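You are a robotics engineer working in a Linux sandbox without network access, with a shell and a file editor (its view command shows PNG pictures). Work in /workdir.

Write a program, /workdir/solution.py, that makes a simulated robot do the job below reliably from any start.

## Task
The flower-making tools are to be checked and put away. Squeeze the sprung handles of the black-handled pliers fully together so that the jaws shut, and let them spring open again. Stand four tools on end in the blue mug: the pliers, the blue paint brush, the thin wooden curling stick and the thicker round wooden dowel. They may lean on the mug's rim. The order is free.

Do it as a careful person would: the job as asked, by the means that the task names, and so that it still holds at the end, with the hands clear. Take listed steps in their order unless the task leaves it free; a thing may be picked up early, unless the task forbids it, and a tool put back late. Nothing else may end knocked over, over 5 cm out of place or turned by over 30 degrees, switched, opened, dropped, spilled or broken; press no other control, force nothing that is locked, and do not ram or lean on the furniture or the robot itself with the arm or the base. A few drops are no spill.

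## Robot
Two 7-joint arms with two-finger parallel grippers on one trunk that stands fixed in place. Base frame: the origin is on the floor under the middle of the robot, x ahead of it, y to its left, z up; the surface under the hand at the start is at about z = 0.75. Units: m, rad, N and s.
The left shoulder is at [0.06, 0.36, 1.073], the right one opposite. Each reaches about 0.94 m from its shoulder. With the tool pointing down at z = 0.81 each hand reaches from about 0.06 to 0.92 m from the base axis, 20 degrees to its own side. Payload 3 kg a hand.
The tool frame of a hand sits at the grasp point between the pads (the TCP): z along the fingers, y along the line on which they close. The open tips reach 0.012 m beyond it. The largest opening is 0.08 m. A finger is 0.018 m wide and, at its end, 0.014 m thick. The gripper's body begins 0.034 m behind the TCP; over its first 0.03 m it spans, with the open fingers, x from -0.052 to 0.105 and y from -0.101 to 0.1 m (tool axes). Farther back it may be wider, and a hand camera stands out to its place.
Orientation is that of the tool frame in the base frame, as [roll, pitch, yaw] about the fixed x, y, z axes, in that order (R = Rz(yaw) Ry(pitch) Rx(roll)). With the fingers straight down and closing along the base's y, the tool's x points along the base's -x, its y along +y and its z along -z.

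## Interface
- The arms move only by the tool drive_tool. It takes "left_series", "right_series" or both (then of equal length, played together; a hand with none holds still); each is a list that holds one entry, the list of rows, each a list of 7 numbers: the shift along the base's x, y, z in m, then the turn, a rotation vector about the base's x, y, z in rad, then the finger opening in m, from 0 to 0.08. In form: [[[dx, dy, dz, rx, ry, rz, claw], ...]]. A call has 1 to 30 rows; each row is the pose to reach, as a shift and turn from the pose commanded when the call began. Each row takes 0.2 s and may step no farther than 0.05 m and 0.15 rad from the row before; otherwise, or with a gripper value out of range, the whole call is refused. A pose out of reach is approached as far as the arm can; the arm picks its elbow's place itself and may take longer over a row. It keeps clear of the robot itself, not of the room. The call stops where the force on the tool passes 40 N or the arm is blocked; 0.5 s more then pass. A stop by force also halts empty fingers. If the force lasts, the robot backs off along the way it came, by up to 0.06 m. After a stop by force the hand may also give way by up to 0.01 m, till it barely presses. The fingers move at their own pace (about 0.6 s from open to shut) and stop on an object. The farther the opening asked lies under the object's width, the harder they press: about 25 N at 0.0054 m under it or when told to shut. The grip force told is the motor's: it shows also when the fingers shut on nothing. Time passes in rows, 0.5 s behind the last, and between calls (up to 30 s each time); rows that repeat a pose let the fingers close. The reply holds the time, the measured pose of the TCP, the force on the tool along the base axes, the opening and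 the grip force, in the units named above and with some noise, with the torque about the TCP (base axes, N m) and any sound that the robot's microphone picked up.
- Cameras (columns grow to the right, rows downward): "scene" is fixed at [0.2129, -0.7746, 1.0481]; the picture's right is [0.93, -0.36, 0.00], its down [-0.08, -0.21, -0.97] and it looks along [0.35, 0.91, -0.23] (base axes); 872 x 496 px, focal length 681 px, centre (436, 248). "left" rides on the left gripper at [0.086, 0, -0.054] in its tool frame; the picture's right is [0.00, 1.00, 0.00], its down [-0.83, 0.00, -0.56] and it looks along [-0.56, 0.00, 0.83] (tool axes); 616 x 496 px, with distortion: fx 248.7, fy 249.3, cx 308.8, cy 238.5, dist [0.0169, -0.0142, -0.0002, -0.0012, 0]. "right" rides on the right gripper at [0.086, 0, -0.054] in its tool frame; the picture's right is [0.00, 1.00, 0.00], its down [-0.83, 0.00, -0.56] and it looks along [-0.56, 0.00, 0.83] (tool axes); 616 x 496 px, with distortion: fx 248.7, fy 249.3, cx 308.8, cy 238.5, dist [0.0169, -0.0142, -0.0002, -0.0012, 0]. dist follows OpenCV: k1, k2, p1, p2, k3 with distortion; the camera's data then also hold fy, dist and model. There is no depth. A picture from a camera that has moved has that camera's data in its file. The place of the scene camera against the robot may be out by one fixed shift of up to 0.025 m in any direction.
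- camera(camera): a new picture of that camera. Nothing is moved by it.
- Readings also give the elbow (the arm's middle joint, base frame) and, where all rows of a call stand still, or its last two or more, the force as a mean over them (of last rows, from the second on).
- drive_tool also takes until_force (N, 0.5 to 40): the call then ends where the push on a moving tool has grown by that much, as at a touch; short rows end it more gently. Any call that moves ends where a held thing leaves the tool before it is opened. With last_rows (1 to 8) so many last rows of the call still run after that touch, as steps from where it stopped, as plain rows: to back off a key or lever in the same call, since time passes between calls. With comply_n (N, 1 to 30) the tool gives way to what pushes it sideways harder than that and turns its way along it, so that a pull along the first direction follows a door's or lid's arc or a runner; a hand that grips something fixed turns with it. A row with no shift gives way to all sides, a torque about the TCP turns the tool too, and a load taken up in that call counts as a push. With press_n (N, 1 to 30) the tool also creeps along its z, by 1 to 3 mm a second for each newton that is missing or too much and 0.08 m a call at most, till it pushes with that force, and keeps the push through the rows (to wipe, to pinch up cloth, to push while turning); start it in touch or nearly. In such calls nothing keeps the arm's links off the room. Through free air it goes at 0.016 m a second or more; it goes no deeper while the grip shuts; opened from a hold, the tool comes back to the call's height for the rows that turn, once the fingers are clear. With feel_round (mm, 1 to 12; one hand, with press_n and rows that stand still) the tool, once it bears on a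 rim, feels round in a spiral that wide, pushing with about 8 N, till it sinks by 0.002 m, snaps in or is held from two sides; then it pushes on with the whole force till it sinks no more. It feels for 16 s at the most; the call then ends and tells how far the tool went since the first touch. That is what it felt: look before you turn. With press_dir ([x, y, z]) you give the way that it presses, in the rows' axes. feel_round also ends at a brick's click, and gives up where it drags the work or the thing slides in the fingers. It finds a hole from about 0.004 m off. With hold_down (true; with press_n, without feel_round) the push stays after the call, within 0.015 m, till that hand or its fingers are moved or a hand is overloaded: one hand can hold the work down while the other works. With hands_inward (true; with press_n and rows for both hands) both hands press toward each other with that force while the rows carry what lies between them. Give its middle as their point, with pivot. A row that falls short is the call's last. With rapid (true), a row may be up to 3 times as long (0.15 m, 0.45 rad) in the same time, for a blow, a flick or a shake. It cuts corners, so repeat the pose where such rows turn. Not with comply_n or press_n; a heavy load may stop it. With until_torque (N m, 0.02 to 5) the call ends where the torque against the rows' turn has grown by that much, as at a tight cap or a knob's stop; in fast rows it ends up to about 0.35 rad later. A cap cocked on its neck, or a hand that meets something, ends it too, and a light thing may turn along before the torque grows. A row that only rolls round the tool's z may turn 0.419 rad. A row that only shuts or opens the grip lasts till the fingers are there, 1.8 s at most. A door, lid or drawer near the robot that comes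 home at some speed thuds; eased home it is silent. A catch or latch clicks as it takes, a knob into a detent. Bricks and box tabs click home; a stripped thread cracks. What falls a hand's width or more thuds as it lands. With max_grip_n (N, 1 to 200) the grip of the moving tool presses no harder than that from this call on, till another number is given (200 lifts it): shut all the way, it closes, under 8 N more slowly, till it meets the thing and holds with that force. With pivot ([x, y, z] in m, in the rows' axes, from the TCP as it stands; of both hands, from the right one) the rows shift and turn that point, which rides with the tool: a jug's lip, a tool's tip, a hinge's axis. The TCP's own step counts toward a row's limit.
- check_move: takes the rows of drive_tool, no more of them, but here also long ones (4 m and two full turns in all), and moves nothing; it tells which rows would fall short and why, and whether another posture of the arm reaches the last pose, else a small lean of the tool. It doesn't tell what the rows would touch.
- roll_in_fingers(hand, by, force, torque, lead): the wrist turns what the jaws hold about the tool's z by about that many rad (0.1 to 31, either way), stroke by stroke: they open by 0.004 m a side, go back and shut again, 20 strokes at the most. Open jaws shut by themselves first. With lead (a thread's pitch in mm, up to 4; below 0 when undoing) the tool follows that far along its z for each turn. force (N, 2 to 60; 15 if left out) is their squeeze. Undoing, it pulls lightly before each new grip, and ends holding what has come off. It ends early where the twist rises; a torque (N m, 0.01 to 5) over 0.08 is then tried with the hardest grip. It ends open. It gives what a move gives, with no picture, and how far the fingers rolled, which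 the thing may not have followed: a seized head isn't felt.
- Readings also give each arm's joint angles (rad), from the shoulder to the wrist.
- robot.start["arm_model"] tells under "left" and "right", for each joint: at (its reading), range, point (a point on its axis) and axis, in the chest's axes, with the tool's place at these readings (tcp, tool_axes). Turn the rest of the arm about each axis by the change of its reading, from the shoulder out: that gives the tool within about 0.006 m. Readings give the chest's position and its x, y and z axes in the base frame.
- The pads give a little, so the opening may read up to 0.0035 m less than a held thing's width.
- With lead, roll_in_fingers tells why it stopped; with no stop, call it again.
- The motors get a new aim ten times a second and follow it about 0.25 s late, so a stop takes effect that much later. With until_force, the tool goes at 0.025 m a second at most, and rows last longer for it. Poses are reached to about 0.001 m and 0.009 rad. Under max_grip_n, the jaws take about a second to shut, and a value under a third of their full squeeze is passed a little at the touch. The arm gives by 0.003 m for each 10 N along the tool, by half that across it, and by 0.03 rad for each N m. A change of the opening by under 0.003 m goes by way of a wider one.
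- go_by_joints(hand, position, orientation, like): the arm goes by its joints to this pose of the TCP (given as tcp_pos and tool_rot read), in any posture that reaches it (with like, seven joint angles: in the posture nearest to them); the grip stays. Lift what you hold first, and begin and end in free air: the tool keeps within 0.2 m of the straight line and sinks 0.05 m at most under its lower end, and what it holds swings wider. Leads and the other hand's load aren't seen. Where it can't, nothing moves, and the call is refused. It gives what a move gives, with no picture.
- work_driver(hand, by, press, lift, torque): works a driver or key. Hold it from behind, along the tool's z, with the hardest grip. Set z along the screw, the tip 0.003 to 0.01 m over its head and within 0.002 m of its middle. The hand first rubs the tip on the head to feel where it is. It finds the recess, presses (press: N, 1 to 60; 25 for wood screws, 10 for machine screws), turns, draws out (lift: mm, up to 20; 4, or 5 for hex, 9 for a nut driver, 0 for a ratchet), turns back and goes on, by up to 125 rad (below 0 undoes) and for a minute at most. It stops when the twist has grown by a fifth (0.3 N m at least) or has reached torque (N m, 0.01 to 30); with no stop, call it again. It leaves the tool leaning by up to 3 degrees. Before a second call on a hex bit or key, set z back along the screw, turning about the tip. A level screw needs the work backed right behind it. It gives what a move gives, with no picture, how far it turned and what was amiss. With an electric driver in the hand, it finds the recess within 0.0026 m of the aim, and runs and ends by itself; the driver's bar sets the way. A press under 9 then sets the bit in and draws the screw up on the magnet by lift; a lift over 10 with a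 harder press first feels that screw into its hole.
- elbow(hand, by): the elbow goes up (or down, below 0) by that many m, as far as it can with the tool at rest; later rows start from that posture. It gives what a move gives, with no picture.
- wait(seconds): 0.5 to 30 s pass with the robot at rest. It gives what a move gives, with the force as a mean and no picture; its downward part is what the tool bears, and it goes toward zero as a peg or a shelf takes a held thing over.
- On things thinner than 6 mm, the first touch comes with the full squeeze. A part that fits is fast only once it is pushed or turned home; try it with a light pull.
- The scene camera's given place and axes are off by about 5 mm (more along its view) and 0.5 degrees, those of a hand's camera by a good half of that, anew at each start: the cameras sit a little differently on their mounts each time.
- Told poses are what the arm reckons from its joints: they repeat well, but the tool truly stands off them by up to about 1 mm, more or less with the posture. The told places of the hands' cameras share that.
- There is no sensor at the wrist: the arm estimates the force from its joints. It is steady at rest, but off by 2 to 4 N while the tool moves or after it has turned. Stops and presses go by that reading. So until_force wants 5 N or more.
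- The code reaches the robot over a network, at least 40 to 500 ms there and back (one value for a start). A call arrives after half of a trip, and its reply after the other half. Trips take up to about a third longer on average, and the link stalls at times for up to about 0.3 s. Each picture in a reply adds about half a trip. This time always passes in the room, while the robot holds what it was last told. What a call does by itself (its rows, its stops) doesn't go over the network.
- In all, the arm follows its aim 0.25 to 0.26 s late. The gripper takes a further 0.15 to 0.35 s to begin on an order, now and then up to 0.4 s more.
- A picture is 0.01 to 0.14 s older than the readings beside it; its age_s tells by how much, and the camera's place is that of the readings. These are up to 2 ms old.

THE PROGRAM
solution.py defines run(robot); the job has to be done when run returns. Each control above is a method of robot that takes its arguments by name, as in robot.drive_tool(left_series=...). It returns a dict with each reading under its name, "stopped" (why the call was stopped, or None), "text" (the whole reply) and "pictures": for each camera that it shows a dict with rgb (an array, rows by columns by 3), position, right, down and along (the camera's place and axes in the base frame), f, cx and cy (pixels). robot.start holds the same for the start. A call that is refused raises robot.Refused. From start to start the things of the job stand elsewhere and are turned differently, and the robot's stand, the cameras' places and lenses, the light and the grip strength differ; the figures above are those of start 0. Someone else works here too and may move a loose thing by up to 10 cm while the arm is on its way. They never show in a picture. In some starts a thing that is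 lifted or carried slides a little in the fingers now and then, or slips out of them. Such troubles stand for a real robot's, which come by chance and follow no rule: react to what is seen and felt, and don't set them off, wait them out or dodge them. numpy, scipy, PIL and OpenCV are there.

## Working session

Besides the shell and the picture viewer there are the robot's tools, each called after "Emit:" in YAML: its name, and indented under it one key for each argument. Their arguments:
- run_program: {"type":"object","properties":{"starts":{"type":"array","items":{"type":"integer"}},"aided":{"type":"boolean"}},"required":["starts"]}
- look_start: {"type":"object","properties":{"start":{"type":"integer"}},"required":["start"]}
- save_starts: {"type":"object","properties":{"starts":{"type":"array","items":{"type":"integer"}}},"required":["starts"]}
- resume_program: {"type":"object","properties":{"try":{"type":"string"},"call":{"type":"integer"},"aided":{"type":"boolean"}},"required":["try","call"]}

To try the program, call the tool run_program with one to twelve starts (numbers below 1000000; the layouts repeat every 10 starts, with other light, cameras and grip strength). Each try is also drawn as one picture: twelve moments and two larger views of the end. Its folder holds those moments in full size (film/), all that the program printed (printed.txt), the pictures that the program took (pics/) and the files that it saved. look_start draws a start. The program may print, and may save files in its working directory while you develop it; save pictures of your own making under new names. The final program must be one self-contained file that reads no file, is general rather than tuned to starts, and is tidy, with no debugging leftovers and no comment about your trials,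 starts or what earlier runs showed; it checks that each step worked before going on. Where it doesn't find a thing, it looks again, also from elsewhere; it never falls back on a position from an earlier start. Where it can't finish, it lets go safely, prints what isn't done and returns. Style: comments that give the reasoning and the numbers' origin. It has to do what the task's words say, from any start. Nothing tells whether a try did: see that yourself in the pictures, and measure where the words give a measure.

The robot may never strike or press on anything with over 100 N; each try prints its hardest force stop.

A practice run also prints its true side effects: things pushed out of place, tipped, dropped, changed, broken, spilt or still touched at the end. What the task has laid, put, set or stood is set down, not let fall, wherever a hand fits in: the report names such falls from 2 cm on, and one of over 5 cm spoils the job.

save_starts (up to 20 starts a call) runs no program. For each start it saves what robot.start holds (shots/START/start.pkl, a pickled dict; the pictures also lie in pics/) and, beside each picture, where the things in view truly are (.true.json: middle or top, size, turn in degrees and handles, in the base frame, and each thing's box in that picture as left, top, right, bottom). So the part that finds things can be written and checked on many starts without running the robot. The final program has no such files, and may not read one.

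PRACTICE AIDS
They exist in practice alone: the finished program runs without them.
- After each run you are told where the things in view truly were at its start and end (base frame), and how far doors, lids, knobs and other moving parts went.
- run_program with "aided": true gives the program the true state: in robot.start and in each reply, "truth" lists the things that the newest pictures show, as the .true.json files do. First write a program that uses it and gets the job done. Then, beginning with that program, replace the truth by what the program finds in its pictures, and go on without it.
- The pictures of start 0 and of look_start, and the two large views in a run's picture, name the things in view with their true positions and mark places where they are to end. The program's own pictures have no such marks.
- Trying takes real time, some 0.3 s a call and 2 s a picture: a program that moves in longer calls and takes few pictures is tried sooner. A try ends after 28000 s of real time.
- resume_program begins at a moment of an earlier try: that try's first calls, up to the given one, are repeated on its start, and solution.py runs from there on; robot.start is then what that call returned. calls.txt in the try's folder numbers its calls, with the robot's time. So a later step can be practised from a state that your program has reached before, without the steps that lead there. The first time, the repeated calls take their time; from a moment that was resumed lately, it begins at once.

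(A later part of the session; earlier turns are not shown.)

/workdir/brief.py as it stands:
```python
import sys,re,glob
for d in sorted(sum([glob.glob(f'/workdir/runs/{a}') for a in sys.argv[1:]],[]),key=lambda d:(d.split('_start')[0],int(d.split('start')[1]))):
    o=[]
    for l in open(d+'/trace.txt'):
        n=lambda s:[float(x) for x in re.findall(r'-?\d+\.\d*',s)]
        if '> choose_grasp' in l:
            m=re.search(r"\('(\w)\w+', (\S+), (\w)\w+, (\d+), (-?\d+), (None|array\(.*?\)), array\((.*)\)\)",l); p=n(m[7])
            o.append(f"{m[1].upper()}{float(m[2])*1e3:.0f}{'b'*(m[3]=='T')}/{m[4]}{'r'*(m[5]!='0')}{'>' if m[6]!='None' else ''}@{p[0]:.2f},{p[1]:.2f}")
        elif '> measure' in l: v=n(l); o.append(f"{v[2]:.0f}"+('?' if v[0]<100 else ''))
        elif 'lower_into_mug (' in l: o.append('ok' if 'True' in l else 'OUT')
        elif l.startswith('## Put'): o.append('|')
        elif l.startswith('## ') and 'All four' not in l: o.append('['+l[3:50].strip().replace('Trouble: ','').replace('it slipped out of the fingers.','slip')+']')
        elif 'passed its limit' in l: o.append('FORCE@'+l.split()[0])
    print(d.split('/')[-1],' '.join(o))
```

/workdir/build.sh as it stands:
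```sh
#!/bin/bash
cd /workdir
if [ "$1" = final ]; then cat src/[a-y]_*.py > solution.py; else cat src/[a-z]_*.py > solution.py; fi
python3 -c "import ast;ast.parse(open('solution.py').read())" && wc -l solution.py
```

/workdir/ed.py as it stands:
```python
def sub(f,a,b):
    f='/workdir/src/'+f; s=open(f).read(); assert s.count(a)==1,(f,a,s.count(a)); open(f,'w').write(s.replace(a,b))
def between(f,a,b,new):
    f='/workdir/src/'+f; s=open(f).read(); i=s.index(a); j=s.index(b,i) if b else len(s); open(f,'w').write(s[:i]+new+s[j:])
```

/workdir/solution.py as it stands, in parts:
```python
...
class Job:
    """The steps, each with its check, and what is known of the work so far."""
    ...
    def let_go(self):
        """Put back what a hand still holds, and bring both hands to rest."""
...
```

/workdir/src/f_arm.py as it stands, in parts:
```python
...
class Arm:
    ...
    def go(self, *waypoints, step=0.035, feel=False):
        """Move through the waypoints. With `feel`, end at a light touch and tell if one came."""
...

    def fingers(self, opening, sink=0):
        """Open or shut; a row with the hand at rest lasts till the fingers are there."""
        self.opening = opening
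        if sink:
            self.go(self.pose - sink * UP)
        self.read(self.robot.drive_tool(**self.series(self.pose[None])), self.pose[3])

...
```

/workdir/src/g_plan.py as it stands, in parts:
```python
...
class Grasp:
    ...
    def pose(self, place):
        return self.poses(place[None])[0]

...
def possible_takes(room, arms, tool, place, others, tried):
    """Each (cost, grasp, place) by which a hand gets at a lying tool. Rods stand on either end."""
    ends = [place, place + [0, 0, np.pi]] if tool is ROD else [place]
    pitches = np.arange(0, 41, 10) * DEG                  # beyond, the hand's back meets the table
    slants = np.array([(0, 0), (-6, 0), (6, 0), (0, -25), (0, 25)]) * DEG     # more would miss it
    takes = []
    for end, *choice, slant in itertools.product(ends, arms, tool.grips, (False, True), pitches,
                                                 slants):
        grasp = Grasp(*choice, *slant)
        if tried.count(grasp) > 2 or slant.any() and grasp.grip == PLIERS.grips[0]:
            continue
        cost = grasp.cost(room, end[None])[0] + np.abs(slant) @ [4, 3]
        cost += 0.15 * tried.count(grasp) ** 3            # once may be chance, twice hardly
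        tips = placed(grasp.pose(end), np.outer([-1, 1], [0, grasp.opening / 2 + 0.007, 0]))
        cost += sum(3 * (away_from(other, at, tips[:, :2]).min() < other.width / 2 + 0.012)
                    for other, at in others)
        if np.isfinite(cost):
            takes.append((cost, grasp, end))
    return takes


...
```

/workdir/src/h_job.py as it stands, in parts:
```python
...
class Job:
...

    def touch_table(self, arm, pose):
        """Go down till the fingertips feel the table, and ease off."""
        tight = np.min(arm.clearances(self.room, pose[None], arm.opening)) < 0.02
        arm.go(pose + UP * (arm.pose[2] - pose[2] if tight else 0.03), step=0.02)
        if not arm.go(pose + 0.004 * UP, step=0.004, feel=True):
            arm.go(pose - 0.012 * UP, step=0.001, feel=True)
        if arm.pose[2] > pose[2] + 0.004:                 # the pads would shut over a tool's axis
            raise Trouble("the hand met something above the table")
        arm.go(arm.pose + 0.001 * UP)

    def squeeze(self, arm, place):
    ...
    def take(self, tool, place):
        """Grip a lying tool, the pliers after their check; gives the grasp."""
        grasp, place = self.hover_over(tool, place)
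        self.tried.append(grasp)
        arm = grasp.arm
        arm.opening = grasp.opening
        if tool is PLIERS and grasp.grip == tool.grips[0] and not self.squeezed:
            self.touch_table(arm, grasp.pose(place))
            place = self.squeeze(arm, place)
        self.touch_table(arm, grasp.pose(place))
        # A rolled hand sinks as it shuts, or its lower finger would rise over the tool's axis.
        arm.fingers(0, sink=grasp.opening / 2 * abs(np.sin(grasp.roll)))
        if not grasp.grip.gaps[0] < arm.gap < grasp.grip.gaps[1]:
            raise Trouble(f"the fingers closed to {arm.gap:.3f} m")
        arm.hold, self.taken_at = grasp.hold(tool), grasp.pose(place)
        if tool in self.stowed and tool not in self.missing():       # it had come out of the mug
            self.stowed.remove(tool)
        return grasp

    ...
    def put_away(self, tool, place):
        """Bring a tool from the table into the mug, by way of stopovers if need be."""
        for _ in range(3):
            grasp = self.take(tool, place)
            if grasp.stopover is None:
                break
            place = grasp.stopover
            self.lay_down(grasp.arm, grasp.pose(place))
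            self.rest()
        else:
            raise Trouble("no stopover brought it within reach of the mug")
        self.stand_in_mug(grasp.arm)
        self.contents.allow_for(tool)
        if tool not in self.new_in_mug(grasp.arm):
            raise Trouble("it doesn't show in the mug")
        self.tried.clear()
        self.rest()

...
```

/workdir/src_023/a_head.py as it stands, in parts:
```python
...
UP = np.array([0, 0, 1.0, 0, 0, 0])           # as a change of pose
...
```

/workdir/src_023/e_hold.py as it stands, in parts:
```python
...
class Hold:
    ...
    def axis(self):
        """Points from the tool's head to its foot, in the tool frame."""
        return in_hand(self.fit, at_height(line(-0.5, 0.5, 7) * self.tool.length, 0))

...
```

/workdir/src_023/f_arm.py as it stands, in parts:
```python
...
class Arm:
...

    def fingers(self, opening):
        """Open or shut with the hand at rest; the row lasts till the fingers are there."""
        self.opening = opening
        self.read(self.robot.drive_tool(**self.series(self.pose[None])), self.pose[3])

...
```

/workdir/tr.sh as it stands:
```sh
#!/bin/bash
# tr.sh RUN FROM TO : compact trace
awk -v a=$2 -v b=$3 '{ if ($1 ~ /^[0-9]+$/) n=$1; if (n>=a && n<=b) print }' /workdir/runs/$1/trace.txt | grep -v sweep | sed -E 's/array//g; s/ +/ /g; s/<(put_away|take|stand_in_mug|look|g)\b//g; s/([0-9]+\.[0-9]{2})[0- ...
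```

```bash
cd /workdir && python3 - <<'E'
from ed import *
sub('h_job.py','''        self.touch_table(arm, grasp.pose(place))
        # A rolled hand sinks as it shuts, or its lower finger would rise over the tool's axis.
        arm.fingers(0, sink=grasp.opening / 2 * abs(np.sin(grasp.roll)))
''','''        # The lower finger of a rolled hand rises off the table by itself as it shuts.
        self.touch_table(arm, grasp.pose(place), ease=not grasp.roll)
        arm.fingers(0)
''')
sub('f_arm.py','''    def fingers(self, opening, sink=0):
        """Open or shut; a row with the hand at rest lasts till the fingers are there."""
        self.opening = opening
        if sink:
            self.go(self.pose - sink * UP)
''','''    def fingers(self, opening):
        """Open or shut with the hand at rest; the row lasts till the fingers are there."""
        self.opening = opening
''')
sub('h_job.py','''    def touch_table(self, arm, pose):
        """Go down till the fingertips feel the table, and ease off."""''','''    def touch_table(self, arm, pose, ease=True):
        """Go down till the fingertips feel the table, and ease off so that they don't scrape."""''')
sub('h_job.py','''        arm.go(arm.pose + 0.001 * UP)
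''','''        if ease:
            arm.go(arm.pose + 0.001 * UP)
''')
sub('h_job.py','''        self.tried.clear()
''','''        self.tried = [grasp for grasp in self.tried if grasp.grip not in tool.grips]
''')
sub('g_plan.py','''        cost += 0.15 * tried.count(grasp) ** 3            # once may be chance, twice hardly
''','''        cost += 0.15 * tried.count(grasp) ** 3            # once may be chance, twice hardly
        cost += 0.3 * slant.any() * sum((other.roll, other.skew) == tuple(slant) for other in tried)
''')
E
./build.sh; awk 'length>100' src/[a-y]*.py; for d in runs/024* runs/02[567]*; do echo $d $(grep -c . $d/calls.txt) $(tail -1 $d/calls.txt); done; grep -n " 19[0-3]\.[0-9] s" runs/024_start32/calls.txt; head -2 runs/024_start32/calls.txt
```

```text
1409 solution.py
runs/024_start32 446 446 638.8 s go_by_joints
runs/025_start140 61 61 102.2 s drive_tool
runs/025_start18 59 59 91.8 s drive_tool
runs/025_start3 55 55 78.4 s drive_tool
runs/025_start32 57 57 74.9 s drive_tool
runs/025_start4 61 61 99.4 s drive_tool
runs/025_start5 83 83 140.0 s go_by_joints
runs/025_start706 63 63 108.2 s drive_tool
runs/025_start928 60 60 83.3 s drive_tool
runs/026_start140 57 57 98.5 s drive_tool
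runs/026_start18 64 64 105.1 s drive_tool
runs/026_start3 58 58 93.1 s drive_tool
runs/026_start32 57 57 78.4 s drive_tool
runs/026_start706 60 60 102.6 s drive_tool
runs/026_start928 84 84 144.6 s go_by_joints
runs/027_start140 42 42 65.0 s drive_tool
runs/027_start18 41 41 55.8 s drive_tool
runs/027_start3 42 42 57.4 s drive_tool
runs/027_start32 65 65 90.7 s drive_tool
runs/027_start706 64 64 101.3 s drive_tool
138:138 190.2 s drive_tool
139:139 193.2 s go_by_joints
1 1.0 s drive_tool
2 2.8 s go_by_joints
```

```bash
cd /workdir && cat > inj_resume.py <<'E'

def _inject(arm, k, n):
    if arm.side not in _S: _S[arm.side] = k["max_grip_n"] = 200
_S = {}
_do = Job.do
def do(job):
    job.arms[0].posture = [-0.014, -0.23, 0.077, 2.615, 0.026, 0.757, 0.042]
    job.arms[1].posture = [0.199, 0.284, 0.079, 1.899, -0.026, 0.96, 0.29]
    job.squeezed = True
    job.let_go(); _do(job)
Job.do = do
E
./build.sh; cat inj_resume.py >> solution.py
```

```text
1409 solution.py
```

Emit:
resume_program:
  try: "024_start32"
  call: 139
  aided: true

```text
start 32: the program ran to its end; ended at 615 s after 296 calls; force stops 0; side effects: none; picture: runs/028_start32/film.png
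truly, at the start (base frame, m): pliers handle middle [0.517, 0.126, 0.754], turned to -0.0 degrees (shut 0.0, open 14.0); black-handled pliers middle [0.491, 0.129, 0.755], turned 106.0 degrees; spare mug top [0.688, -0.205, 0.757], turned -90.0 degrees; blue paint brush middle [0.521, 0.349, 0.754], turned -174.0 degrees; wooden curling stick middle [0.608, 0.14, 0.754], turned -51.0 degrees; long wooden dowel middle [0.52, -0.435, 0.755], turned 149.0 degrees; blue mug middle [0.688, -0.223, 0.797], turned -90.0 degrees; glue nozzle cap middle [0.825, -0.266, 0.862], turned -105.0 degrees; number 3 glue bottle middle [0.825, -0.266, 0.796], turned -105.0 degrees; lilac crepe paper swatch middle [0.804, -0.199, 0.75], its own corners [[0.838, -0.181, 0.75], [0.776, -0.18, 0.75], [0.773, -0.214, 0.75], [0.829, -0.223, 0.75]], 100% lying open; blue bottle vase middle [0.73, -0.5, 0.823], turned -180.0 degrees; pale pink crepe paper scrap middle [0.795, -0.155, 0.751], its own corners [[0.823, -0.148, 0.75], [0.788, -0.13, 0.75], [0.762, -0.163, 0.75], [0.807, -0.179, 0.75]], 100% lying open; black wax crayon middle [0.749, -0.075, 0.757], turned 13.0 degrees; grey backing card middle [0.74, 0.35, 0.75], turned 174.0 degrees; warm grey pastel stick middle [0.912, -0.258, 0.778], turned 178.0 degrees; white pastel stick middle [0.913, -0.307, 0.778], turned 179.0 degrees
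truly, at the end (base frame, m): pliers handle middle [0.673, -0.22, 0.829], turned to -0.0 degrees (shut 0.0, open 14.0); black-handled pliers middle [0.697, -0.217, 0.817], turned 108.0 degrees; spare mug top [0.688, -0.206, 0.757], turned -93.0 degrees; blue paint brush middle [0.712, -0.206, 0.823], turned -63.0 degrees; wooden curling stick middle [0.693, -0.207, 0.833], turned 164.0 degrees; long wooden dowel middle [0.704, -0.21, 0.836], turned 144.0 degrees; crimper crank middle [0.559, -0.765, 0.893], turned to 0.0 degrees (shut 0.0, open 360.0); blue bottle vase middle [0.73, -0.5, 0.823], turned -180.0 degrees; kraft card strip middle [0.69, -0.73, 0.75], turned -174.0 degrees; cream colour test card middle [0.75, 0.62, 0.75], turned -176.0 degrees
truly, parts that move: pliers handle turns from 0 (shut) to 14 (open) degrees: -0 at the start, -0 to 14 on the way, -0 at the end; crimper crank turns from 0 (shut) to 360 (open) degrees: 0 at the start, 0 to 0 on the way, 0 at the end; crimper rear roller turns from 0 (shut) to 360 (open) degrees: 0 at the start, 0 to 0 on the way, 0 at the end; die press lever turns from 0 (shut) to 52 (open) degrees: -0 at the start, -0 to -0 on the way, -0 at the end
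Putting away the pliers.
Putting away the paint brush.
Trouble: it doesn't show in the mug.
Putting away the wooden stick or dowel.
Putting away the wooden stick or dowel.
The pliers shut and sprang open, and all four tools stand in the mug.
```

Emit:
resume_program:
  try: "025_start140"
  call: 61
  aided: true

```text
start 140: the program ran to its end; ended at 555 s after 270 calls; force stops 1, the hardest at 40 N; side effects: none; picture: runs/029_start140/film.png
truly, at the start (base frame, m): pliers handle middle [0.611, 0.247, 0.754], turned to -0.0 degrees (shut 0.0, open 14.0); black-handled pliers middle [0.59, 0.263, 0.755], turned 76.0 degrees; spare mug top [0.634, -0.104, 0.757], turned -100.0 degrees; blue paint brush middle [0.458, 0.16, 0.754], turned -109.0 degrees; wooden curling stick middle [0.477, 0.458, 0.754], turned 111.0 degrees; long wooden dowel middle [0.587, -0.306, 0.755], turned -1.0 degrees; blue mug middle [0.631, -0.122, 0.797], turned -100.0 degrees; glue nozzle cap middle [0.825, -0.266, 0.862], turned -105.0 degrees; black wax crayon middle [0.749, -0.075, 0.757], turned 13.0 degrees; number 3 glue bottle middle [0.825, -0.266, 0.796], turned -105.0 degrees; pale pink crepe paper scrap middle [0.795, -0.155, 0.751], its own corners [[0.823, -0.148, 0.75], [0.788, -0.13, 0.75], [0.762, -0.163, 0.75], [0.807, -0.179, 0.75]], 100% lying open; lilac crepe paper swatch middle [0.804, -0.199, 0.75], its own corners [[0.838, -0.181, 0.75], [0.776, -0.18, 0.75], [0.773, -0.214, 0.75], [0.829, -0.223, 0.75]], 100% lying open; purple pastel pan middle [0.83, -0.088, 0.756], turned -180.0 degrees; pale pink crepe paper scrap middle [0.781, 0.004, 0.752], its own corners [[0.801, 0.028, 0.752], [0.779, 0.048, 0.754], [0.755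, -0.026, 0.75], [0.793, -0.032, 0.751]], 100% lying open; bright blue pastel stick middle [0.917, -0.191, 0.778], turned 179.0 degrees; light green pastel stick middle [0.918, -0.175, 0.778], turned 179.0 degrees
truly, at the end (base frame, m): pliers handle middle [0.623, -0.122, 0.83], turned to -0.0 degrees (shut 0.0, open 14.0); black-handled pliers middle [0.647, -0.124, 0.818], turned 97.0 degrees; spare mug top [0.641, -0.11, 0.757], turned -99.0 degrees; blue paint brush middle [0.666, -0.124, 0.828], turned -75.0 degrees; wooden curling stick middle [0.657, -0.118, 0.836], turned 96.0 degrees; long wooden dowel middle [0.617, -0.114, 0.84], turned 82.0 degrees; crimper crank middle [0.559, -0.765, 0.893], turned to 0.0 degrees (shut 0.0, open 360.0); blue bottle vase middle [0.73, -0.5, 0.823], turned -180.0 degrees; kraft card strip middle [0.69, -0.73, 0.75], turned -174.0 degrees; cream colour test card middle [0.75, 0.62, 0.75], turned -176.0 degrees
truly, parts that move: pliers handle turns from 0 (shut) to 14 (open) degrees: -0 at the start, -0 to 14 on the way, -0 at the end; crimper crank turns from 0 (shut) to 360 (open) degrees: 0 at the start, 0 to 0 on the way, 0 at the end; crimper rear roller turns from 0 (shut) to 360 (open) degrees: 0 at the start, 0 to 0 on the way, 0 at the end
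Putting away the pliers.
Trouble: it slipped out of the fingers.
Putting away the pliers.
Putting away the paint brush.
Putting away the wooden stick or dowel.
Putting away the wooden stick or dowel.
The pliers shut and sprang open, and all four tools stand in the mug.
```

Emit:
resume_program:
  try: "025_start18"
  call: 59
  aided: true

```text
start 18: the program ran to its end; ended at 469 s after 228 calls; force stops 0; side effects: none; picture: runs/030_start18/film.png
truly, at the start (base frame, m): pliers handle middle [0.566, -0.186, 0.754], turned to -0.0 degrees (shut 0.0, open 14.0); black-handled pliers middle [0.539, -0.185, 0.755], turned 113.0 degrees; spare mug top [0.696, -0.036, 0.757], turned 27.0 degrees; blue paint brush middle [0.639, 0.131, 0.754], turned -95.0 degrees; wooden curling stick middle [0.539, 0.242, 0.754], turned 131.0 degrees; long wooden dowel middle [0.706, -0.303, 0.755], turned -163.0 degrees; glue nozzle cap middle [0.875, -0.317, 0.862], turned -105.0 degrees; grey backing card middle [0.79, 0.3, 0.75], turned 174.0 degrees; masking tape middle [0.8, 0.13, 0.762], turned 180.0 degrees; number 3 glue bottle middle [0.875, -0.317, 0.796], turned -105.0 degrees; blue mug middle [0.712, -0.028, 0.797], turned 27.0 degrees; black wax crayon middle [0.799, -0.126, 0.757], turned 13.0 degrees; pale pink crepe paper scrap middle [0.845, -0.205, 0.751], its own corners [[0.873, -0.198, 0.75], [0.838, -0.181, 0.75], [0.812, -0.214, 0.75], [0.857, -0.229, 0.75]], 100% lying open; lilac crepe paper swatch middle [0.854, -0.25, 0.75], its own corners [[0.887, -0.231, 0.75], [0.826, -0.231, 0.75], [0.823, -0.264, 0.75], [0.879, -0.273, 0.75]], 100% lying open; blue bottle vase middle [0.78, -0.55, 0.823], turned 180.0 degrees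; purple pastel pan middle [0.88, -0.138, 0.756], turned 180.0 degrees
truly, at the end (base frame, m): pliers handle middle [0.711, -0.051, 0.829], turned to -0.0 degrees (shut 0.0, open 14.0); black-handled pliers middle [0.688, -0.048, 0.817], turned 72.0 degrees; spare mug top [0.696, -0.036, 0.757], turned 27.0 degrees; blue paint brush middle [0.713, -0.042, 0.827], turned -94.0 degrees; wooden curling stick middle [0.676, -0.045, 0.838], turned 88.0 degrees; long wooden dowel middle [0.722, -0.036, 0.834], turned -47.0 degrees; crimper crank middle [0.609, -0.815, 0.893], turned to 0.0 degrees (shut 0.0, open 360.0); blue bottle vase middle [0.78, -0.55, 0.823], turned 180.0 degrees
truly, parts that move: pliers handle turns from 0 (shut) to 14 (open) degrees: -0 at the start, -0 to 14 on the way, -0 at the end; crimper crank turns from 0 (shut) to 360 (open) degrees: 0 at the start, 0 to 0 on the way, 0 at the end; crimper rear roller turns from 0 (shut) to 360 (open) degrees: 0 at the start, 0 to 0 on the way, 0 at the end
Putting away the pliers.
Putting away the paint brush.
Putting away the wooden stick or dowel.
Putting away the wooden stick or dowel.
The pliers shut and sprang open, and all four tools stand in the mug.
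```

Emit:
resume_program:
  try: "025_start3"
  call: 55
  aided: true

```text
start 3: the program ran to its end; ended at 439 s after 209 calls; force stops 0; side effects: none; picture: runs/031_start3/film.png
truly, at the start (base frame, m): pliers handle middle [0.412, -0.09, 0.754], turned to -0.0 degrees (shut 0.0, open 14.0); black-handled pliers middle [0.388, -0.079, 0.755], turned 88.0 degrees; spare mug top [0.63, -0.344, 0.757], turned -47.0 degrees; blue paint brush middle [0.419, 0.132, 0.754], turned 51.0 degrees; wooden curling stick middle [0.467, 0.305, 0.754], turned -7.0 degrees; long wooden dowel middle [0.494, -0.417, 0.755], turned 43.0 degrees; blue mug middle [0.642, -0.357, 0.797], turned -47.0 degrees; masking tape middle [0.7, 0.13, 0.762], turned 180.0 degrees; pale pink crepe paper scrap middle [0.731, -0.046, 0.752], its own corners [[0.751, -0.023, 0.752], [0.729, -0.002, 0.754], [0.705, -0.076, 0.75], [0.743, -0.083, 0.751]], 100% lying open; glue nozzle cap middle [0.775, -0.317, 0.862], turned -105.0 degrees; pale pink crepe paper scrap middle [0.765, 0.038, 0.753], its own corners [[0.788, 0.046, 0.75], [0.757, 0.071, 0.753], [0.743, 0.029, 0.762], [0.772, 0.006, 0.75]], 100% lying open; black wax crayon middle [0.699, -0.126, 0.757], turned 13.0 degrees; plywood table sign middle [0.813, 0.018, 0.835], turned 83.0 degrees; grey backing card middle [0.69, 0.3, 0.75], turned 174.0 degrees; number 3 glue bottle middle [0.775, -0.317, 0.796], turned -105.0 degrees; black crepe paper piece middle [0.795, 0.106, 0.751], its own corners [[0.822, 0.118, 0.755], [0.782, 0.129, 0.751], [0.769, 0.098, 0.755], [0.806, 0.082, 0.751]], 100% lying open
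truly, at the end (base frame, m): pliers handle middle [0.614, -0.33, 0.829], turned to -0.0 degrees (shut 0.0, open 14.0); black-handled pliers middle [0.637, -0.332, 0.817], turned -102.0 degrees; spare mug top [0.63, -0.344, 0.757], turned -47.0 degrees; blue paint brush middle [0.605, -0.34, 0.828], turned 111.0 degrees; wooden curling stick middle [0.652, -0.333, 0.838], turned -89.0 degrees; long wooden dowel middle [0.627, -0.333, 0.834], turned -92.0 degrees; crimper crank middle [0.509, -0.815, 0.893], turned to 0.0 degrees (shut 0.0, open 360.0); crimper rear roller middle [0.523, -0.845, 0.885], turned to 0.0 degrees (shut 0.0, open 360.0); blue bottle vase middle [0.68, -0.55, 0.823], turned 180.0 degrees; cream colour test card middle [0.7, 0.57, 0.75], turned -176.0 degrees; kraft card strip middle [0.64, -0.78, 0.75], turned -174.0 degrees; blue mug middle [0.642, -0.357, 0.797], turned -47.0 degrees; white card flower centre middle [0.74, 0.66, 0.75], turned 180.0 degrees
truly, parts that move: pliers handle turns from 0 (shut) to 14 (open) degrees: -0 at the start, -0 to 14 on the way, -0 at the end; crimper crank turns from 0 (shut) to 360 (open) degrees: 0 at the start, 0 to 0 on the way, 0 at the end; crimper rear roller turns from 0 (shut) to 360 (open) degrees: 0 at the start, 0 to 0 on the way, 0 at the end
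Putting away the pliers.
Putting away the paint brush.
Putting away the wooden stick or dowel.
Putting away the wooden stick or dowel.
The pliers shut and sprang open, and all four tools stand in the mug.
```

Emit:
resume_program:
  try: "026_start706"
  call: 60
  aided: true

```text
start 706: the program ran to its end; ended at 734 s after 379 calls; force stops 0; side effects: none; picture: runs/032_start706/film.png
truly, at the start (base frame, m): pliers handle middle [0.597, 0.229, 0.754], turned to -0.0 degrees (shut 0.0, open 14.0); black-handled pliers middle [0.602, 0.203, 0.755], turned -145.0 degrees; spare mug top [0.617, 0.076, 0.757], turned -94.0 degrees; blue paint brush middle [0.487, -0.019, 0.754], turned 42.0 degrees; wooden curling stick middle [0.415, 0.269, 0.754], turned -95.0 degrees; long wooden dowel middle [0.641, -0.359, 0.755], turned 105.0 degrees; glue nozzle cap middle [0.825, -0.216, 0.862], turned -105.0 degrees; black wax crayon middle [0.749, -0.025, 0.757], turned 13.0 degrees; blue mug middle [0.616, 0.058, 0.797], turned -94.0 degrees; number 3 glue bottle middle [0.825, -0.216, 0.796], turned -105.0 degrees; pale pink crepe paper scrap middle [0.795, -0.105, 0.751], its own corners [[0.823, -0.098, 0.75], [0.788, -0.08, 0.75], [0.762, -0.113, 0.75], [0.807, -0.129, 0.75]], 100% lying open; lilac crepe paper swatch middle [0.804, -0.149, 0.75], its own corners [[0.838, -0.131, 0.75], [0.776, -0.13, 0.75], [0.773, -0.164, 0.75], [0.829, -0.173, 0.75]], 100% lying open; purple pastel pan middle [0.83, -0.038, 0.756], turned -180.0 degrees; pale pink crepe paper scrap middle [0.781, 0.054, 0.752], its own corners [[0.801, 0.078, 0.752], [0.779, 0.098, 0.754], [0.755, 0.024, 0.75], [0.793, 0.018, 0.751]], 100% lying open; grey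 backing card middle [0.74, 0.4, 0.75], turned 174.0 degrees; bright blue pastel stick middle [0.917, -0.141, 0.778], turned 179.0 degrees
truly, at the end (base frame, m): pliers handle middle [0.605, 0.072, 0.822], turned to -0.0 degrees (shut 0.0, open 14.0); black-handled pliers middle [0.629, 0.075, 0.813], turned 84.0 degrees; spare mug top [0.617, 0.076, 0.757], turned -94.0 degrees; blue paint brush middle [0.644, 0.07, 0.827], turned -70.0 degrees; wooden curling stick middle [0.608, 0.057, 0.828], turned -82.0 degrees; long wooden dowel middle [0.622, 0.055, 0.832], turned -72.0 degrees; crimper crank middle [0.559, -0.715, 0.893], turned to 0.0 degrees (shut 0.0, open 360.0); kraft card strip middle [0.69, -0.68, 0.75], turned -174.0 degrees; blue bottle vase middle [0.73, -0.45, 0.823], turned -180.0 degrees
truly, parts that move: pliers handle turns from 0 (shut) to 14 (open) degrees: -0 at the start, -0 to 14 on the way, -0 at the end; crimper crank turns from 0 (shut) to 360 (open) degrees: 0 at the start, 0 to 0 on the way, 0 at the end; crimper rear roller turns from 0 (shut) to 360 (open) degrees: 0 at the start, 0 to 0 on the way, 0 at the end
Putting away the pliers.
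Trouble: it slipped out of the fingers.
Putting away the pliers.
Trouble: it slipped out of the fingers.
Putting away the wooden stick or dowel.
Putting away the wooden stick or dowel.
Putting away the pliers.
Trouble: it slipped out of the fingers.
Putting away the pliers.
Putting away the wooden stick or dowel.
Trouble: it is no longer where it was seen.
Putting away the paint brush.
The pliers shut and sprang open, and all four tools stand in the mug.
```

Emit:
resume_program:
  try: "026_start3"
  call: 58
  aided: true

```text
start 3: the program ran to its end; ended at 561 s after 282 calls; force stops 1, the hardest at 40 N; side effects: none; picture: runs/033_start3/film.png
truly, at the start (base frame, m): pliers handle middle [0.412, -0.09, 0.754], turned to -0.0 degrees (shut 0.0, open 14.0); black-handled pliers middle [0.388, -0.079, 0.755], turned 88.0 degrees; spare mug top [0.63, -0.344, 0.757], turned -47.0 degrees; blue paint brush middle [0.419, 0.132, 0.754], turned 51.0 degrees; wooden curling stick middle [0.467, 0.305, 0.754], turned -7.0 degrees; long wooden dowel middle [0.494, -0.417, 0.755], turned 43.0 degrees; blue mug middle [0.642, -0.357, 0.797], turned -47.0 degrees; masking tape middle [0.7, 0.13, 0.762], turned 180.0 degrees; pale pink crepe paper scrap middle [0.731, -0.046, 0.752], its own corners [[0.751, -0.023, 0.752], [0.729, -0.002, 0.754], [0.705, -0.076, 0.75], [0.743, -0.083, 0.751]], 100% lying open; glue nozzle cap middle [0.775, -0.317, 0.862], turned -105.0 degrees; pale pink crepe paper scrap middle [0.765, 0.038, 0.753], its own corners [[0.788, 0.046, 0.75], [0.757, 0.071, 0.753], [0.743, 0.029, 0.762], [0.772, 0.006, 0.75]], 100% lying open; black wax crayon middle [0.699, -0.126, 0.757], turned 13.0 degrees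; plywood table sign middle [0.813, 0.018, 0.835], turned 83.0 degrees; grey backing card middle [0.69, 0.3, 0.75], turned 174.0 degrees; number 3 glue bottle middle [0.775, -0.317, 0.796], turned -105.0 degrees; black crepe paper piece middle [0.795, 0.106, 0.751], its own corners [[0.822, 0.118, 0.755], [0.782, 0.129, 0.751], [0.769, 0.098, 0.755], [0.806, 0.082, 0.751]], 100% lying open
truly, at the end (base frame, m): pliers handle middle [0.647, -0.332, 0.829], turned to -0.0 degrees (shut 0.0, open 14.0); black-handled pliers middle [0.623, -0.334, 0.816], turned -75.0 degrees; spare mug top [0.63, -0.345, 0.757], turned -46.0 degrees; blue paint brush middle [0.604, -0.334, 0.828], turned 118.0 degrees; wooden curling stick middle [0.651, -0.338, 0.838], turned -89.0 degrees; long wooden dowel middle [0.62, -0.337, 0.836], turned -85.0 degrees; crimper crank middle [0.509, -0.815, 0.893], turned to 0.0 degrees (shut 0.0, open 360.0); crimper rear roller middle [0.523, -0.845, 0.885], turned to 0.0 degrees (shut 0.0, open 360.0); blue bottle vase middle [0.68, -0.55, 0.823], turned 180.0 degrees; cream colour test card middle [0.7, 0.57, 0.75], turned -176.0 degrees; kraft card strip middle [0.64, -0.78, 0.75], turned -174.0 degrees; blue mug middle [0.643, -0.357, 0.797], turned -46.0 degrees; white card flower centre middle [0.74, 0.66, 0.75], turned 180.0 degrees
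truly, parts that move: pliers handle turns from 0 (shut) to 14 (open) degrees: -0 at the start, -0 to 14 on the way, -0 at the end; crimper crank turns from 0 (shut) to 360 (open) degrees: 0 at the start, 0 to 0 on the way, 0 at the end; crimper rear roller turns from 0 (shut) to 360 (open) degrees: 0 at the start, 0 to 0 on the way, 0 at the end
Putting away the pliers.
Trouble: it slipped out of the fingers.
Putting away the pliers.
Putting away the paint brush.
Putting away the wooden stick or dowel.
Putting away the wooden stick or dowel.
The pliers shut and sprang open, and all four tools stand in the mug.
```

```bash
cd /workdir && for r in 028 029 030 031 032 033; do python3 brief.py "$r*" | cut -c1-330; done; for d in 029_start140 033_start3; do n=$(grep "passed its limit" runs/$d/trace.txt | head -1 | cut -d' ' -f1); echo "== $d $n"; ./tr.sh $d $((n-3)) $((n+2)) 200 | sed -E 's/q \[[^]]*\]//'; done
```

```text
028_start32 | L18/0r>@0.74,0.08 L-44/30@0.55,0.04 30 30 33 ok | L-38/20@0.52,0.35 20 20 20 ok [it doesn't show in the mug.] | R-47/20@0.52,-0.44 20 18 18 ok | R-47/30@0.61,0.14 31 33 34 ok [The pliers shut and sprang open, and all four t]
029_start140 | L-46/40r>@0.58,-0.09 FORCE@45 [slip] | L-44/30@0.50,-0.10 29 29 30 ok | L-38/40@0.46,0.16 42 40 40 ok | R0b/0>@0.59,-0.31 L-47/20@0.54,-0.28 20 20 18 ok | L-47/40@0.48,0.46 44 44 44 ok [The pliers shut and sprang open, and all four t]
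030_start18 | L18/0>@0.65,0.21 L-44/30@0.67,0.32 29 32 32 ok | L0/0>@0.64,0.14 L0/0>@0.67,0.14 L-38/40@0.67,0.32 40 39 38 ok | L-47/30@0.54,0.24 27 30 30 ok | R-47/20@0.70,-0.30 18 19 20 OUT 19 19 18 ok [The pliers shut and sprang open, and all four t]
031_start3 | R-46b/0>@0.81,-0.44 R-44/30@0.58,-0.08 33 32 34 ok | R-38/30@0.42,0.13 31 31 31 ok | R-47/40@0.46,0.30 44 44 44 ok | R-47/40@0.49,-0.42 40 40 39 OUT 43 43 43 ok [The pliers shut and sprang open, and all four t]
032_start706 | L-44/20@0.51,0.02 [slip] | L-44/30@0.52,0.02 30 [slip] | L-47/40@0.41,0.27 41 41 41 ok | R-47/40@0.64,-0.36 42 45 45 ok | L-44/30@0.51,-0.00 [slip] | L-44/20@0.47,0.08 19 20 20 ok | R-25b/0r>@0.70,0.05 [it is no longer where it was seen.] | L0b/0>@0.50,-0.05 L-38/40@0.51,0.20 42 41 41 ok [The pliers shut and spran
033_start3 | R18/10>@0.50,-0.33 R-44/30@0.50,-0.12 33 33 34 [slip] | R18b/0r>@0.68,-0.22 R-44/30@0.54,-0.20 30 30 30 ok | R-38/30@0.42,0.13 32 31 32 ok | R-47/40@0.47,0.30 42 42 42 ok | R-47/40@0.49,-0.43 FORCE@214 46 46 46 OUT 43 43 43 ok [The pliers shut and sprang open, and all four t]
== 029_start140 45
42 fingers left t=174.1 [0.5412, -0.1204, 0.7676] [-138. 40. 0.] F [2.5, 1.1, 3.6] gap 0.0082 21.1  
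43 go<travel<lay_down left t=176.7 [0.4543, -0.1079, 0.8341] [-145. 40. 0.] F [2.0, 0.7, -0.1] gap 0.0078 21.1  
44 go<touch_table<lay_down left t=178.1 [0.4565, -0.1073, 0.7953] [-145. 40. 0.] F [2.4, 1.1, 0.3] gap 0.0075 20.9  
45 go<touch_table<lay_down left t=180.7 [0.455, -0.1083, 0.7749] [-145. 40. -0.] F [-0.1, -1.7, 5.4] gap 0.0 16.8  STOP 7 the force on the tool passed its limit at 40 
## Trouble: it slipped out of the fingers.
46 fingers<release<let_go left t=182.5 [0.4549, -0.1081, 0.7749] [-145. 40. -0.] F [0.3, -0.9, -0.6] gap 0.0201 0.0  
47 go<go_to_rest<let_go left t=185.1 [0.4553, -0.1073, 1.0795] [-145. 40. -0.] F [-1.5, -0.7, 1.3] gap 0.0201 0.1  
== 033_start3 214
211 picture<hover_over right
 > find_lying [([ 0.4978, -0.4222, 0.7069])]
212 go<touch_table right t=459.0 [0.4606, -0.4529, 0.7954] [-140. 40. -0.] F [5.1, 4.9, -2.1] gap 0.0238 0.1  
213 go<touch_table right t=461.1 [0.4613, -0.454, 0.7688] [-140. 40. -0.] F [2.0, 0.2, 0.7] gap 0.0238 0.2  
214 go<touch_table right t=462.7 [0.4613, -0.4539, 0.7656] [-140. 40. 0.] F [-1.4, 0.2, 2.8] gap 0.0238 0.0  STOP 5 the force on the tool passed its limit at 40 N (the
215 go<touch_table right t=463.6 [0.4614, -0.4538, 0.7667] [-140. 40. 0.] F [-1.5, -0.4, -0.5] gap 0.0238 0.1  
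216 fingers right t=464.9 [0.4614, -0.4538, 0.7667] [-140. 40. 0.] F [-0.9, -0.2, -0.9] gap 0.0086 35.6  
```

```bash
cd /workdir && grep -E "fingers<take|left the tool" runs/032_start706/trace.txt | sed -E 's/ +/ /g; s/; the commanded pose is now the measured one//; s/q \[[^]]*\]//' | cut -c1-200; python3 - <<'E'
from ed import *
sub('h_job.py','''        if not arm.go(pose + 0.004 * UP, step=0.004, feel=True):
''','''        step = 0.002 if arm.hold else 0.004               # a held tool may droop and touch early
        if not arm.go(pose + 0.004 * UP, step=step, feel=True):
''')
E
./build.sh; cat inj_resume.py >> solution.py
```

```text
42 fingers<take<put_away left t=168.2 [0.4944, -0.0193, 0.7677] [-105. 20. -0.] F [-3.6, 0.8, 4.3] gap 0.0416 27.4  thud 
44 go<travel<approach_mug<stand_in_mug left t=170.0 [0.4944, -0.0191, 0.8191] [-105. 19. 0.] F [-1.9, -0.1, -0.8] gap 0.0 21.7  stopped in row 3 (left hand): the held thing left the tool 
87 fingers<take<put_away left t=236.6 [0.509, -0.019, 0.7661] [-110. 30. 0.] F [-0.5, 0.8, -0.1] gap 0.0449 26.6  thud 
92 go<lower_into_mug<g<stand_in_mug left t=246.4 [0.5792, 0.0592, 0.9726] [-88. -50. -0.] F [3.6, -2.9, 4.2] gap 0.0 20.6  stopped in row 12 (left hand): the held thing left the tool thud 
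135 fingers<take<put_away left t=315.6 [0.4095, 0.2121, 0.7662] [-95. 40. 0.] F [0.4, 0.7, 1.1] gap 0.0059 28.3  
162 fingers<take<put_away right t=368.6 [0.6303, -0.3199, 0.7667] [106. 40. 0.] F [1.4, 0.0, -0.3] gap 0.0088 28.2  
190 fingers<take<put_away left t=426.2 [0.506, -0.0438, 0.7659] [-89. 30. -0.] F [0.7, 0.6, -1.3] gap 0.0438 27.9  thud 
192 go<travel<approach_mug<stand_in_mug left t=429.7 [0.5165, 0.0562, 0.9808] [-88. 8. 0.] F [0.1, 1.4, 0.8] gap 0.0 21.8  stopped in row 13 (left hand): the held thing left the tool thud 
239 fingers<take<put_away left t=500.7 [0.4675, 0.0381, 0.7658] [-86. 20. -0.] F [-2.7, -0.4, 0.0] gap 0.0444 28.1  thud 
312 fingers<take<put_away left t=624.3 [0.5046, -0.0436, 0.7635] [-100. -0. -0.] F [0.6, -1.1, 2.0] gap 0.0066 27.8  
331 fingers<take<put_away left t=659.5 [0.5259, 0.2343, 0.7666] [60. 40. 0.] F [1.2, 1.4, -0.4] gap 0.0059 27.8  
1410 solution.py
```

Emit:
resume_program:
  try: "025_start32"
  call: 57

```text
start 32: the program ran to its end; ended at 460 s after 260 calls; force stops 1, the hardest at 40 N; side effects: none; picture: runs/034_start32/film.png
truly, at the start (base frame, m): pliers handle middle [0.517, 0.126, 0.754], turned to -0.0 degrees (shut 0.0, open 14.0); black-handled pliers middle [0.491, 0.129, 0.755], turned 106.0 degrees; spare mug top [0.688, -0.205, 0.757], turned -90.0 degrees; blue paint brush middle [0.521, 0.349, 0.754], turned -174.0 degrees; wooden curling stick middle [0.608, 0.14, 0.754], turned -51.0 degrees; long wooden dowel middle [0.52, -0.435, 0.755], turned 149.0 degrees; blue mug middle [0.688, -0.223, 0.797], turned -90.0 degrees; glue nozzle cap middle [0.825, -0.266, 0.862], turned -105.0 degrees; number 3 glue bottle middle [0.825, -0.266, 0.796], turned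 -105.0 degrees; lilac crepe paper swatch middle [0.804, -0.199, 0.75], its own corners [[0.838, -0.181, 0.75], [0.776, -0.18, 0.75], [0.773, -0.214, 0.75], [0.829, -0.223, 0.75]], 100% lying open; blue bottle vase middle [0.73, -0.5, 0.823], turned -180.0 degrees; pale pink crepe paper scrap middle [0.795, -0.155, 0.751], its own corners [[0.823, -0.148, 0.75], [0.788, -0.13, 0.75], [0.762, -0.163, 0.75], [0.807, -0.179, 0.75]], 100% lying open; black wax crayon middle [0.749, -0.075, 0.757], turned 13.0 degrees; grey backing card middle [0.74, 0.35, 0.75], turned 174.0 degrees; warm grey pastel stick middle [0.912, -0.258, 0.778], turned 178.0 degrees; white pastel stick middle [0.913, -0.307, 0.778], turned 179.0 degrees
truly, at the end (base frame, m): pliers handle middle [0.68, -0.197, 0.822], turned to -0.0 degrees (shut 0.0, open 14.0); black-handled pliers middle [0.702, -0.209, 0.814], turned -99.0 degrees; spare mug top [0.688, -0.205, 0.757], turned -90.0 degrees; blue paint brush middle [0.692, -0.222, 0.819], turned -26.0 degrees; wooden curling stick middle [0.707, -0.196, 0.839], turned 131.0 degrees; long wooden dowel middle [0.699, -0.206, 0.836], turned 133.0 degrees; crimper crank middle [0.559, -0.765, 0.893], turned to 0.0 degrees (shut 0.0, open 360.0); blue bottle vase middle [0.73, -0.5, 0.823], turned -180.0 degrees; kraft card strip middle [0.69, -0.73, 0.75], turned -174.0 degrees; cream colour test card middle [0.75, 0.62, 0.75], turned -176.0 degrees
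truly, parts that move: pliers handle turns from 0 (shut) to 14 (open) degrees: -0 at the start, -0 to 14 on the way, -0 at the end; crimper crank turns from 0 (shut) to 360 (open) degrees: 0 at the start, 0 to 0 on the way, 0 at the end; crimper rear roller turns from 0 (shut) to 360 (open) degrees: 0 at the start, 0 to 0 on the way, 0 at the end
Putting away the pliers.
Trouble: it slipped out of the fingers.
Putting away the pliers.
Putting away the paint brush.
Putting away the wooden stick or dowel.
Putting away the wooden stick or dowel.
The pliers shut and sprang open, and all four tools stand in the mug.
```

Emit:
resume_program:
  try: "025_start706"
  call: 63

```text
start 706: the program ran to its end; ended at 548 s after 255 calls; force stops 0; side effects: none; picture: runs/035_start706/film.png
truly, at the start (base frame, m): pliers handle middle [0.597, 0.229, 0.754], turned to -0.0 degrees (shut 0.0, open 14.0); black-handled pliers middle [0.602, 0.203, 0.755], turned -145.0 degrees; spare mug top [0.617, 0.076, 0.757], turned -94.0 degrees; blue paint brush middle [0.487, -0.019, 0.754], turned 42.0 degrees; wooden curling stick middle [0.415, 0.269, 0.754], turned -95.0 degrees; long wooden dowel middle [0.641, -0.359, 0.755], turned 105.0 degrees; glue nozzle cap middle [0.825, -0.216, 0.862], turned -105.0 degrees; black wax crayon middle [0.749, -0.025, 0.757], turned 13.0 degrees; blue mug middle [0.616, 0.058, 0.797], turned -94.0 degrees; number 3 glue bottle middle [0.825, -0.216, 0.796], turned -105.0 degrees; pale pink crepe paper scrap middle [0.795, -0.105, 0.751], its own corners [[0.823, -0.098, 0.75], [0.788, -0.08, 0.75], [0.762, -0.113, 0.75], [0.807, -0.129, 0.75]], 100% lying open; lilac crepe paper swatch middle [0.804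, -0.149, 0.75], its own corners [[0.838, -0.131, 0.75], [0.776, -0.13, 0.75], [0.773, -0.164, 0.75], [0.829, -0.173, 0.75]], 100% lying open; purple pastel pan middle [0.83, -0.038, 0.756], turned -180.0 degrees; pale pink crepe paper scrap middle [0.781, 0.054, 0.752], its own corners [[0.801, 0.078, 0.752], [0.779, 0.098, 0.754], [0.755, 0.024, 0.75], [0.793, 0.018, 0.751]], 100% lying open; grey backing card middle [0.74, 0.4, 0.75], turned 174.0 degrees; bright blue pastel stick middle [0.917, -0.141, 0.778], turned 179.0 degrees
truly, at the end (base frame, m): pliers handle middle [0.629, 0.094, 0.829], turned to -0.0 degrees (shut 0.0, open 14.0); black-handled pliers middle [0.606, 0.088, 0.817], turned -66.0 degrees; spare mug top [0.616, 0.077, 0.757], turned -97.0 degrees; blue paint brush middle [0.596, 0.081, 0.828], turned 96.0 degrees; wooden curling stick middle [0.618, 0.055, 0.828], turned -121.0 degrees; long wooden dowel middle [0.643, 0.088, 0.84], turned 82.0 degrees; crimper crank middle [0.559, -0.715, 0.893], turned to 0.0 degrees (shut 0.0, open 360.0); kraft card strip middle [0.69, -0.68, 0.75], turned -174.0 degrees; blue bottle vase middle [0.73, -0.45, 0.823], turned -180.0 degrees
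truly, parts that move: pliers handle turns from 0 (shut) to 14 (open) degrees: -0 at the start, -0 to 14 on the way, -0 at the end; crimper crank turns from 0 (shut) to 360 (open) degrees: 0 at the start, 0 to 0 on the way, 0 at the end; crimper rear roller turns from 0 (shut) to 360 (open) degrees: 0 at the start, 0 to 0 on the way, 0 at the end
Putting away the pliers.
Trouble: the hand met something above the table.
Putting away the pliers.
Putting away the paint brush.
Putting away the wooden stick or dowel.
Putting away the wooden stick or dowel.
The pliers shut and sprang open, and all four tools stand in the mug.
```

Emit:
resume_program:
  try: "025_start4"
  call: 61

```text
start 4: the program ran to its end; ended at 433 s after 193 calls; force stops 0; side effects: none; picture: runs/036_start4/film.png
truly, at the start (base frame, m): pliers handle middle [0.549, 0.025, 0.754], turned to -0.0 degrees (shut 0.0, open 14.0); black-handled pliers middle [0.564, 0.003, 0.755], turned -122.0 degrees; spare mug top [0.566, -0.128, 0.757], turned 4.0 degrees; blue paint brush middle [0.625, 0.276, 0.754], turned -128.0 degrees; wooden curling stick middle [0.626, 0.493, 0.754], turned 8.0 degrees; long wooden dowel middle [0.595, -0.36, 0.755], turned -144.0 degrees; blue mug middle [0.584, -0.127, 0.797], turned 4.0 degrees; glue nozzle cap middle [0.825, -0.266, 0.862], turned -105.0 degrees; masking tape middle [0.75, 0.18, 0.762], turned -180.0 degrees; black wax crayon middle [0.749, -0.075, 0.757], turned 13.0 degrees; number 3 glue bottle middle [0.825, -0.266, 0.796], turned -105.0 degrees; grey backing card middle [0.74, 0.35, 0.75], turned 174.0 degrees; pale pink crepe paper scrap middle [0.795, -0.155, 0.751], its own corners [[0.823, -0.148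, 0.75], [0.788, -0.13, 0.75], [0.762, -0.163, 0.75], [0.807, -0.179, 0.75]], 100% lying open; lilac crepe paper swatch middle [0.804, -0.199, 0.75], its own corners [[0.838, -0.181, 0.75], [0.776, -0.18, 0.75], [0.773, -0.214, 0.75], [0.829, -0.223, 0.75]], 100% lying open; purple pastel pan middle [0.83, -0.088, 0.756], turned -180.0 degrees; pale pink crepe paper scrap middle [0.781, 0.004, 0.752], its own corners [[0.801, 0.028, 0.752], [0.779, 0.048, 0.754], [0.755, -0.026, 0.75], [0.793, -0.032, 0.751]], 100% lying open
truly, at the end (base frame, m): pliers handle middle [0.574, -0.111, 0.828], turned to -0.0 degrees (shut 0.0, open 14.0); black-handled pliers middle [0.553, -0.122, 0.817], turned -59.0 degrees; spare mug top [0.566, -0.128, 0.757], turned 4.0 degrees; blue paint brush middle [0.572, -0.147, 0.82], turned -126.0 degrees; wooden curling stick middle [0.561, -0.119, 0.838], turned -93.0 degrees; long wooden dowel middle [0.582, -0.134, 0.832], turned -175.0 degrees; crimper crank middle [0.559, -0.765, 0.893], turned to 0.0 degrees (shut 0.0, open 360.0); blue bottle vase middle [0.73, -0.5, 0.823], turned -180.0 degrees; kraft card strip middle [0.69, -0.73, 0.75], turned -174.0 degrees; cream colour test card middle [0.75, 0.62, 0.75], turned -176.0 degrees
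truly, parts that move: pliers handle turns from 0 (shut) to 14 (open) degrees: -0 at the start, -0 to 14 on the way, -0 at the end; crimper crank turns from 0 (shut) to 360 (open) degrees: 0 at the start, 0 to 0 on the way, 0 at the end; crimper rear roller turns from 0 (shut) to 360 (open) degrees: 0 at the start, 0 to 0 on the way, 0 at the end
Putting away the pliers.
Putting away the paint brush.
Putting away the wooden stick or dowel.
Putting away the wooden stick or dowel.
The pliers shut and sprang open, and all four tools stand in the mug.
```

Emit:
resume_program:
  try: "026_start32"
  call: 57

```text
start 32: the program ran to its end; ended at 379 s after 195 calls; force stops 0; side effects: none; picture: runs/037_start32/film.png
truly, at the start (base frame, m): pliers handle middle [0.517, 0.126, 0.754], turned to -0.0 degrees (shut 0.0, open 14.0); black-handled pliers middle [0.491, 0.129, 0.755], turned 106.0 degrees; spare mug top [0.688, -0.205, 0.757], turned -90.0 degrees; blue paint brush middle [0.521, 0.349, 0.754], turned -174.0 degrees; wooden curling stick middle [0.608, 0.14, 0.754], turned -51.0 degrees; long wooden dowel middle [0.52, -0.435, 0.755], turned 149.0 degrees; blue mug middle [0.688, -0.223, 0.797], turned -90.0 degrees; glue nozzle cap middle [0.825, -0.266, 0.862], turned -105.0 degrees; number 3 glue bottle middle [0.825, -0.266, 0.796], turned -105.0 degrees; lilac crepe paper swatch middle [0.804, -0.199, 0.75], its own corners [[0.838, -0.181, 0.75], [0.776, -0.18, 0.75], [0.773, -0.214, 0.75], [0.829, -0.223, 0.75]], 100% lying open; blue bottle vase middle [0.73, -0.5, 0.823], turned -180.0 degrees; pale pink crepe paper scrap middle [0.795, -0.155, 0.751], its own corners [[0.823, -0.148, 0.75], [0.788, -0.13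, 0.75], [0.762, -0.163, 0.75], [0.807, -0.179, 0.75]], 100% lying open; black wax crayon middle [0.749, -0.075, 0.757], turned 13.0 degrees; grey backing card middle [0.74, 0.35, 0.75], turned 174.0 degrees; warm grey pastel stick middle [0.912, -0.258, 0.778], turned 178.0 degrees; white pastel stick middle [0.913, -0.307, 0.778], turned 179.0 degrees
truly, at the end (base frame, m): pliers handle middle [0.7, -0.207, 0.822], turned to -0.0 degrees (shut 0.0, open 14.0); black-handled pliers middle [0.675, -0.208, 0.814], turned 109.0 degrees; spare mug top [0.688, -0.205, 0.757], turned -90.0 degrees; blue paint brush middle [0.713, -0.199, 0.824], turned -52.0 degrees; wooden curling stick middle [0.681, -0.202, 0.833], turned -53.0 degrees; long wooden dowel middle [0.67, -0.187, 0.834], turned -90.0 degrees; crimper crank middle [0.559, -0.765, 0.893], turned to 0.0 degrees (shut 0.0, open 360.0); blue bottle vase middle [0.73, -0.5, 0.823], turned -180.0 degrees; kraft card strip middle [0.69, -0.73, 0.75], turned -174.0 degrees; cream colour test card middle [0.75, 0.62, 0.75], turned -176.0 degrees
truly, parts that move: pliers handle turns from 0 (shut) to 14 (open) degrees: -0 at the start, -0 to 14 on the way, -0 at the end; crimper crank turns from 0 (shut) to 360 (open) degrees: 0 at the start, 0 to 0 on the way, 0 at the end; crimper rear roller turns from 0 (shut) to 360 (open) degrees: 0 at the start, 0 to 0 on the way, 0 at the end
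Putting away the pliers.
Putting away the paint brush.
Putting away the wooden stick or dowel.
Putting away the wooden stick or dowel.
The pliers shut and sprang open, and all four tools stand in the mug.
```

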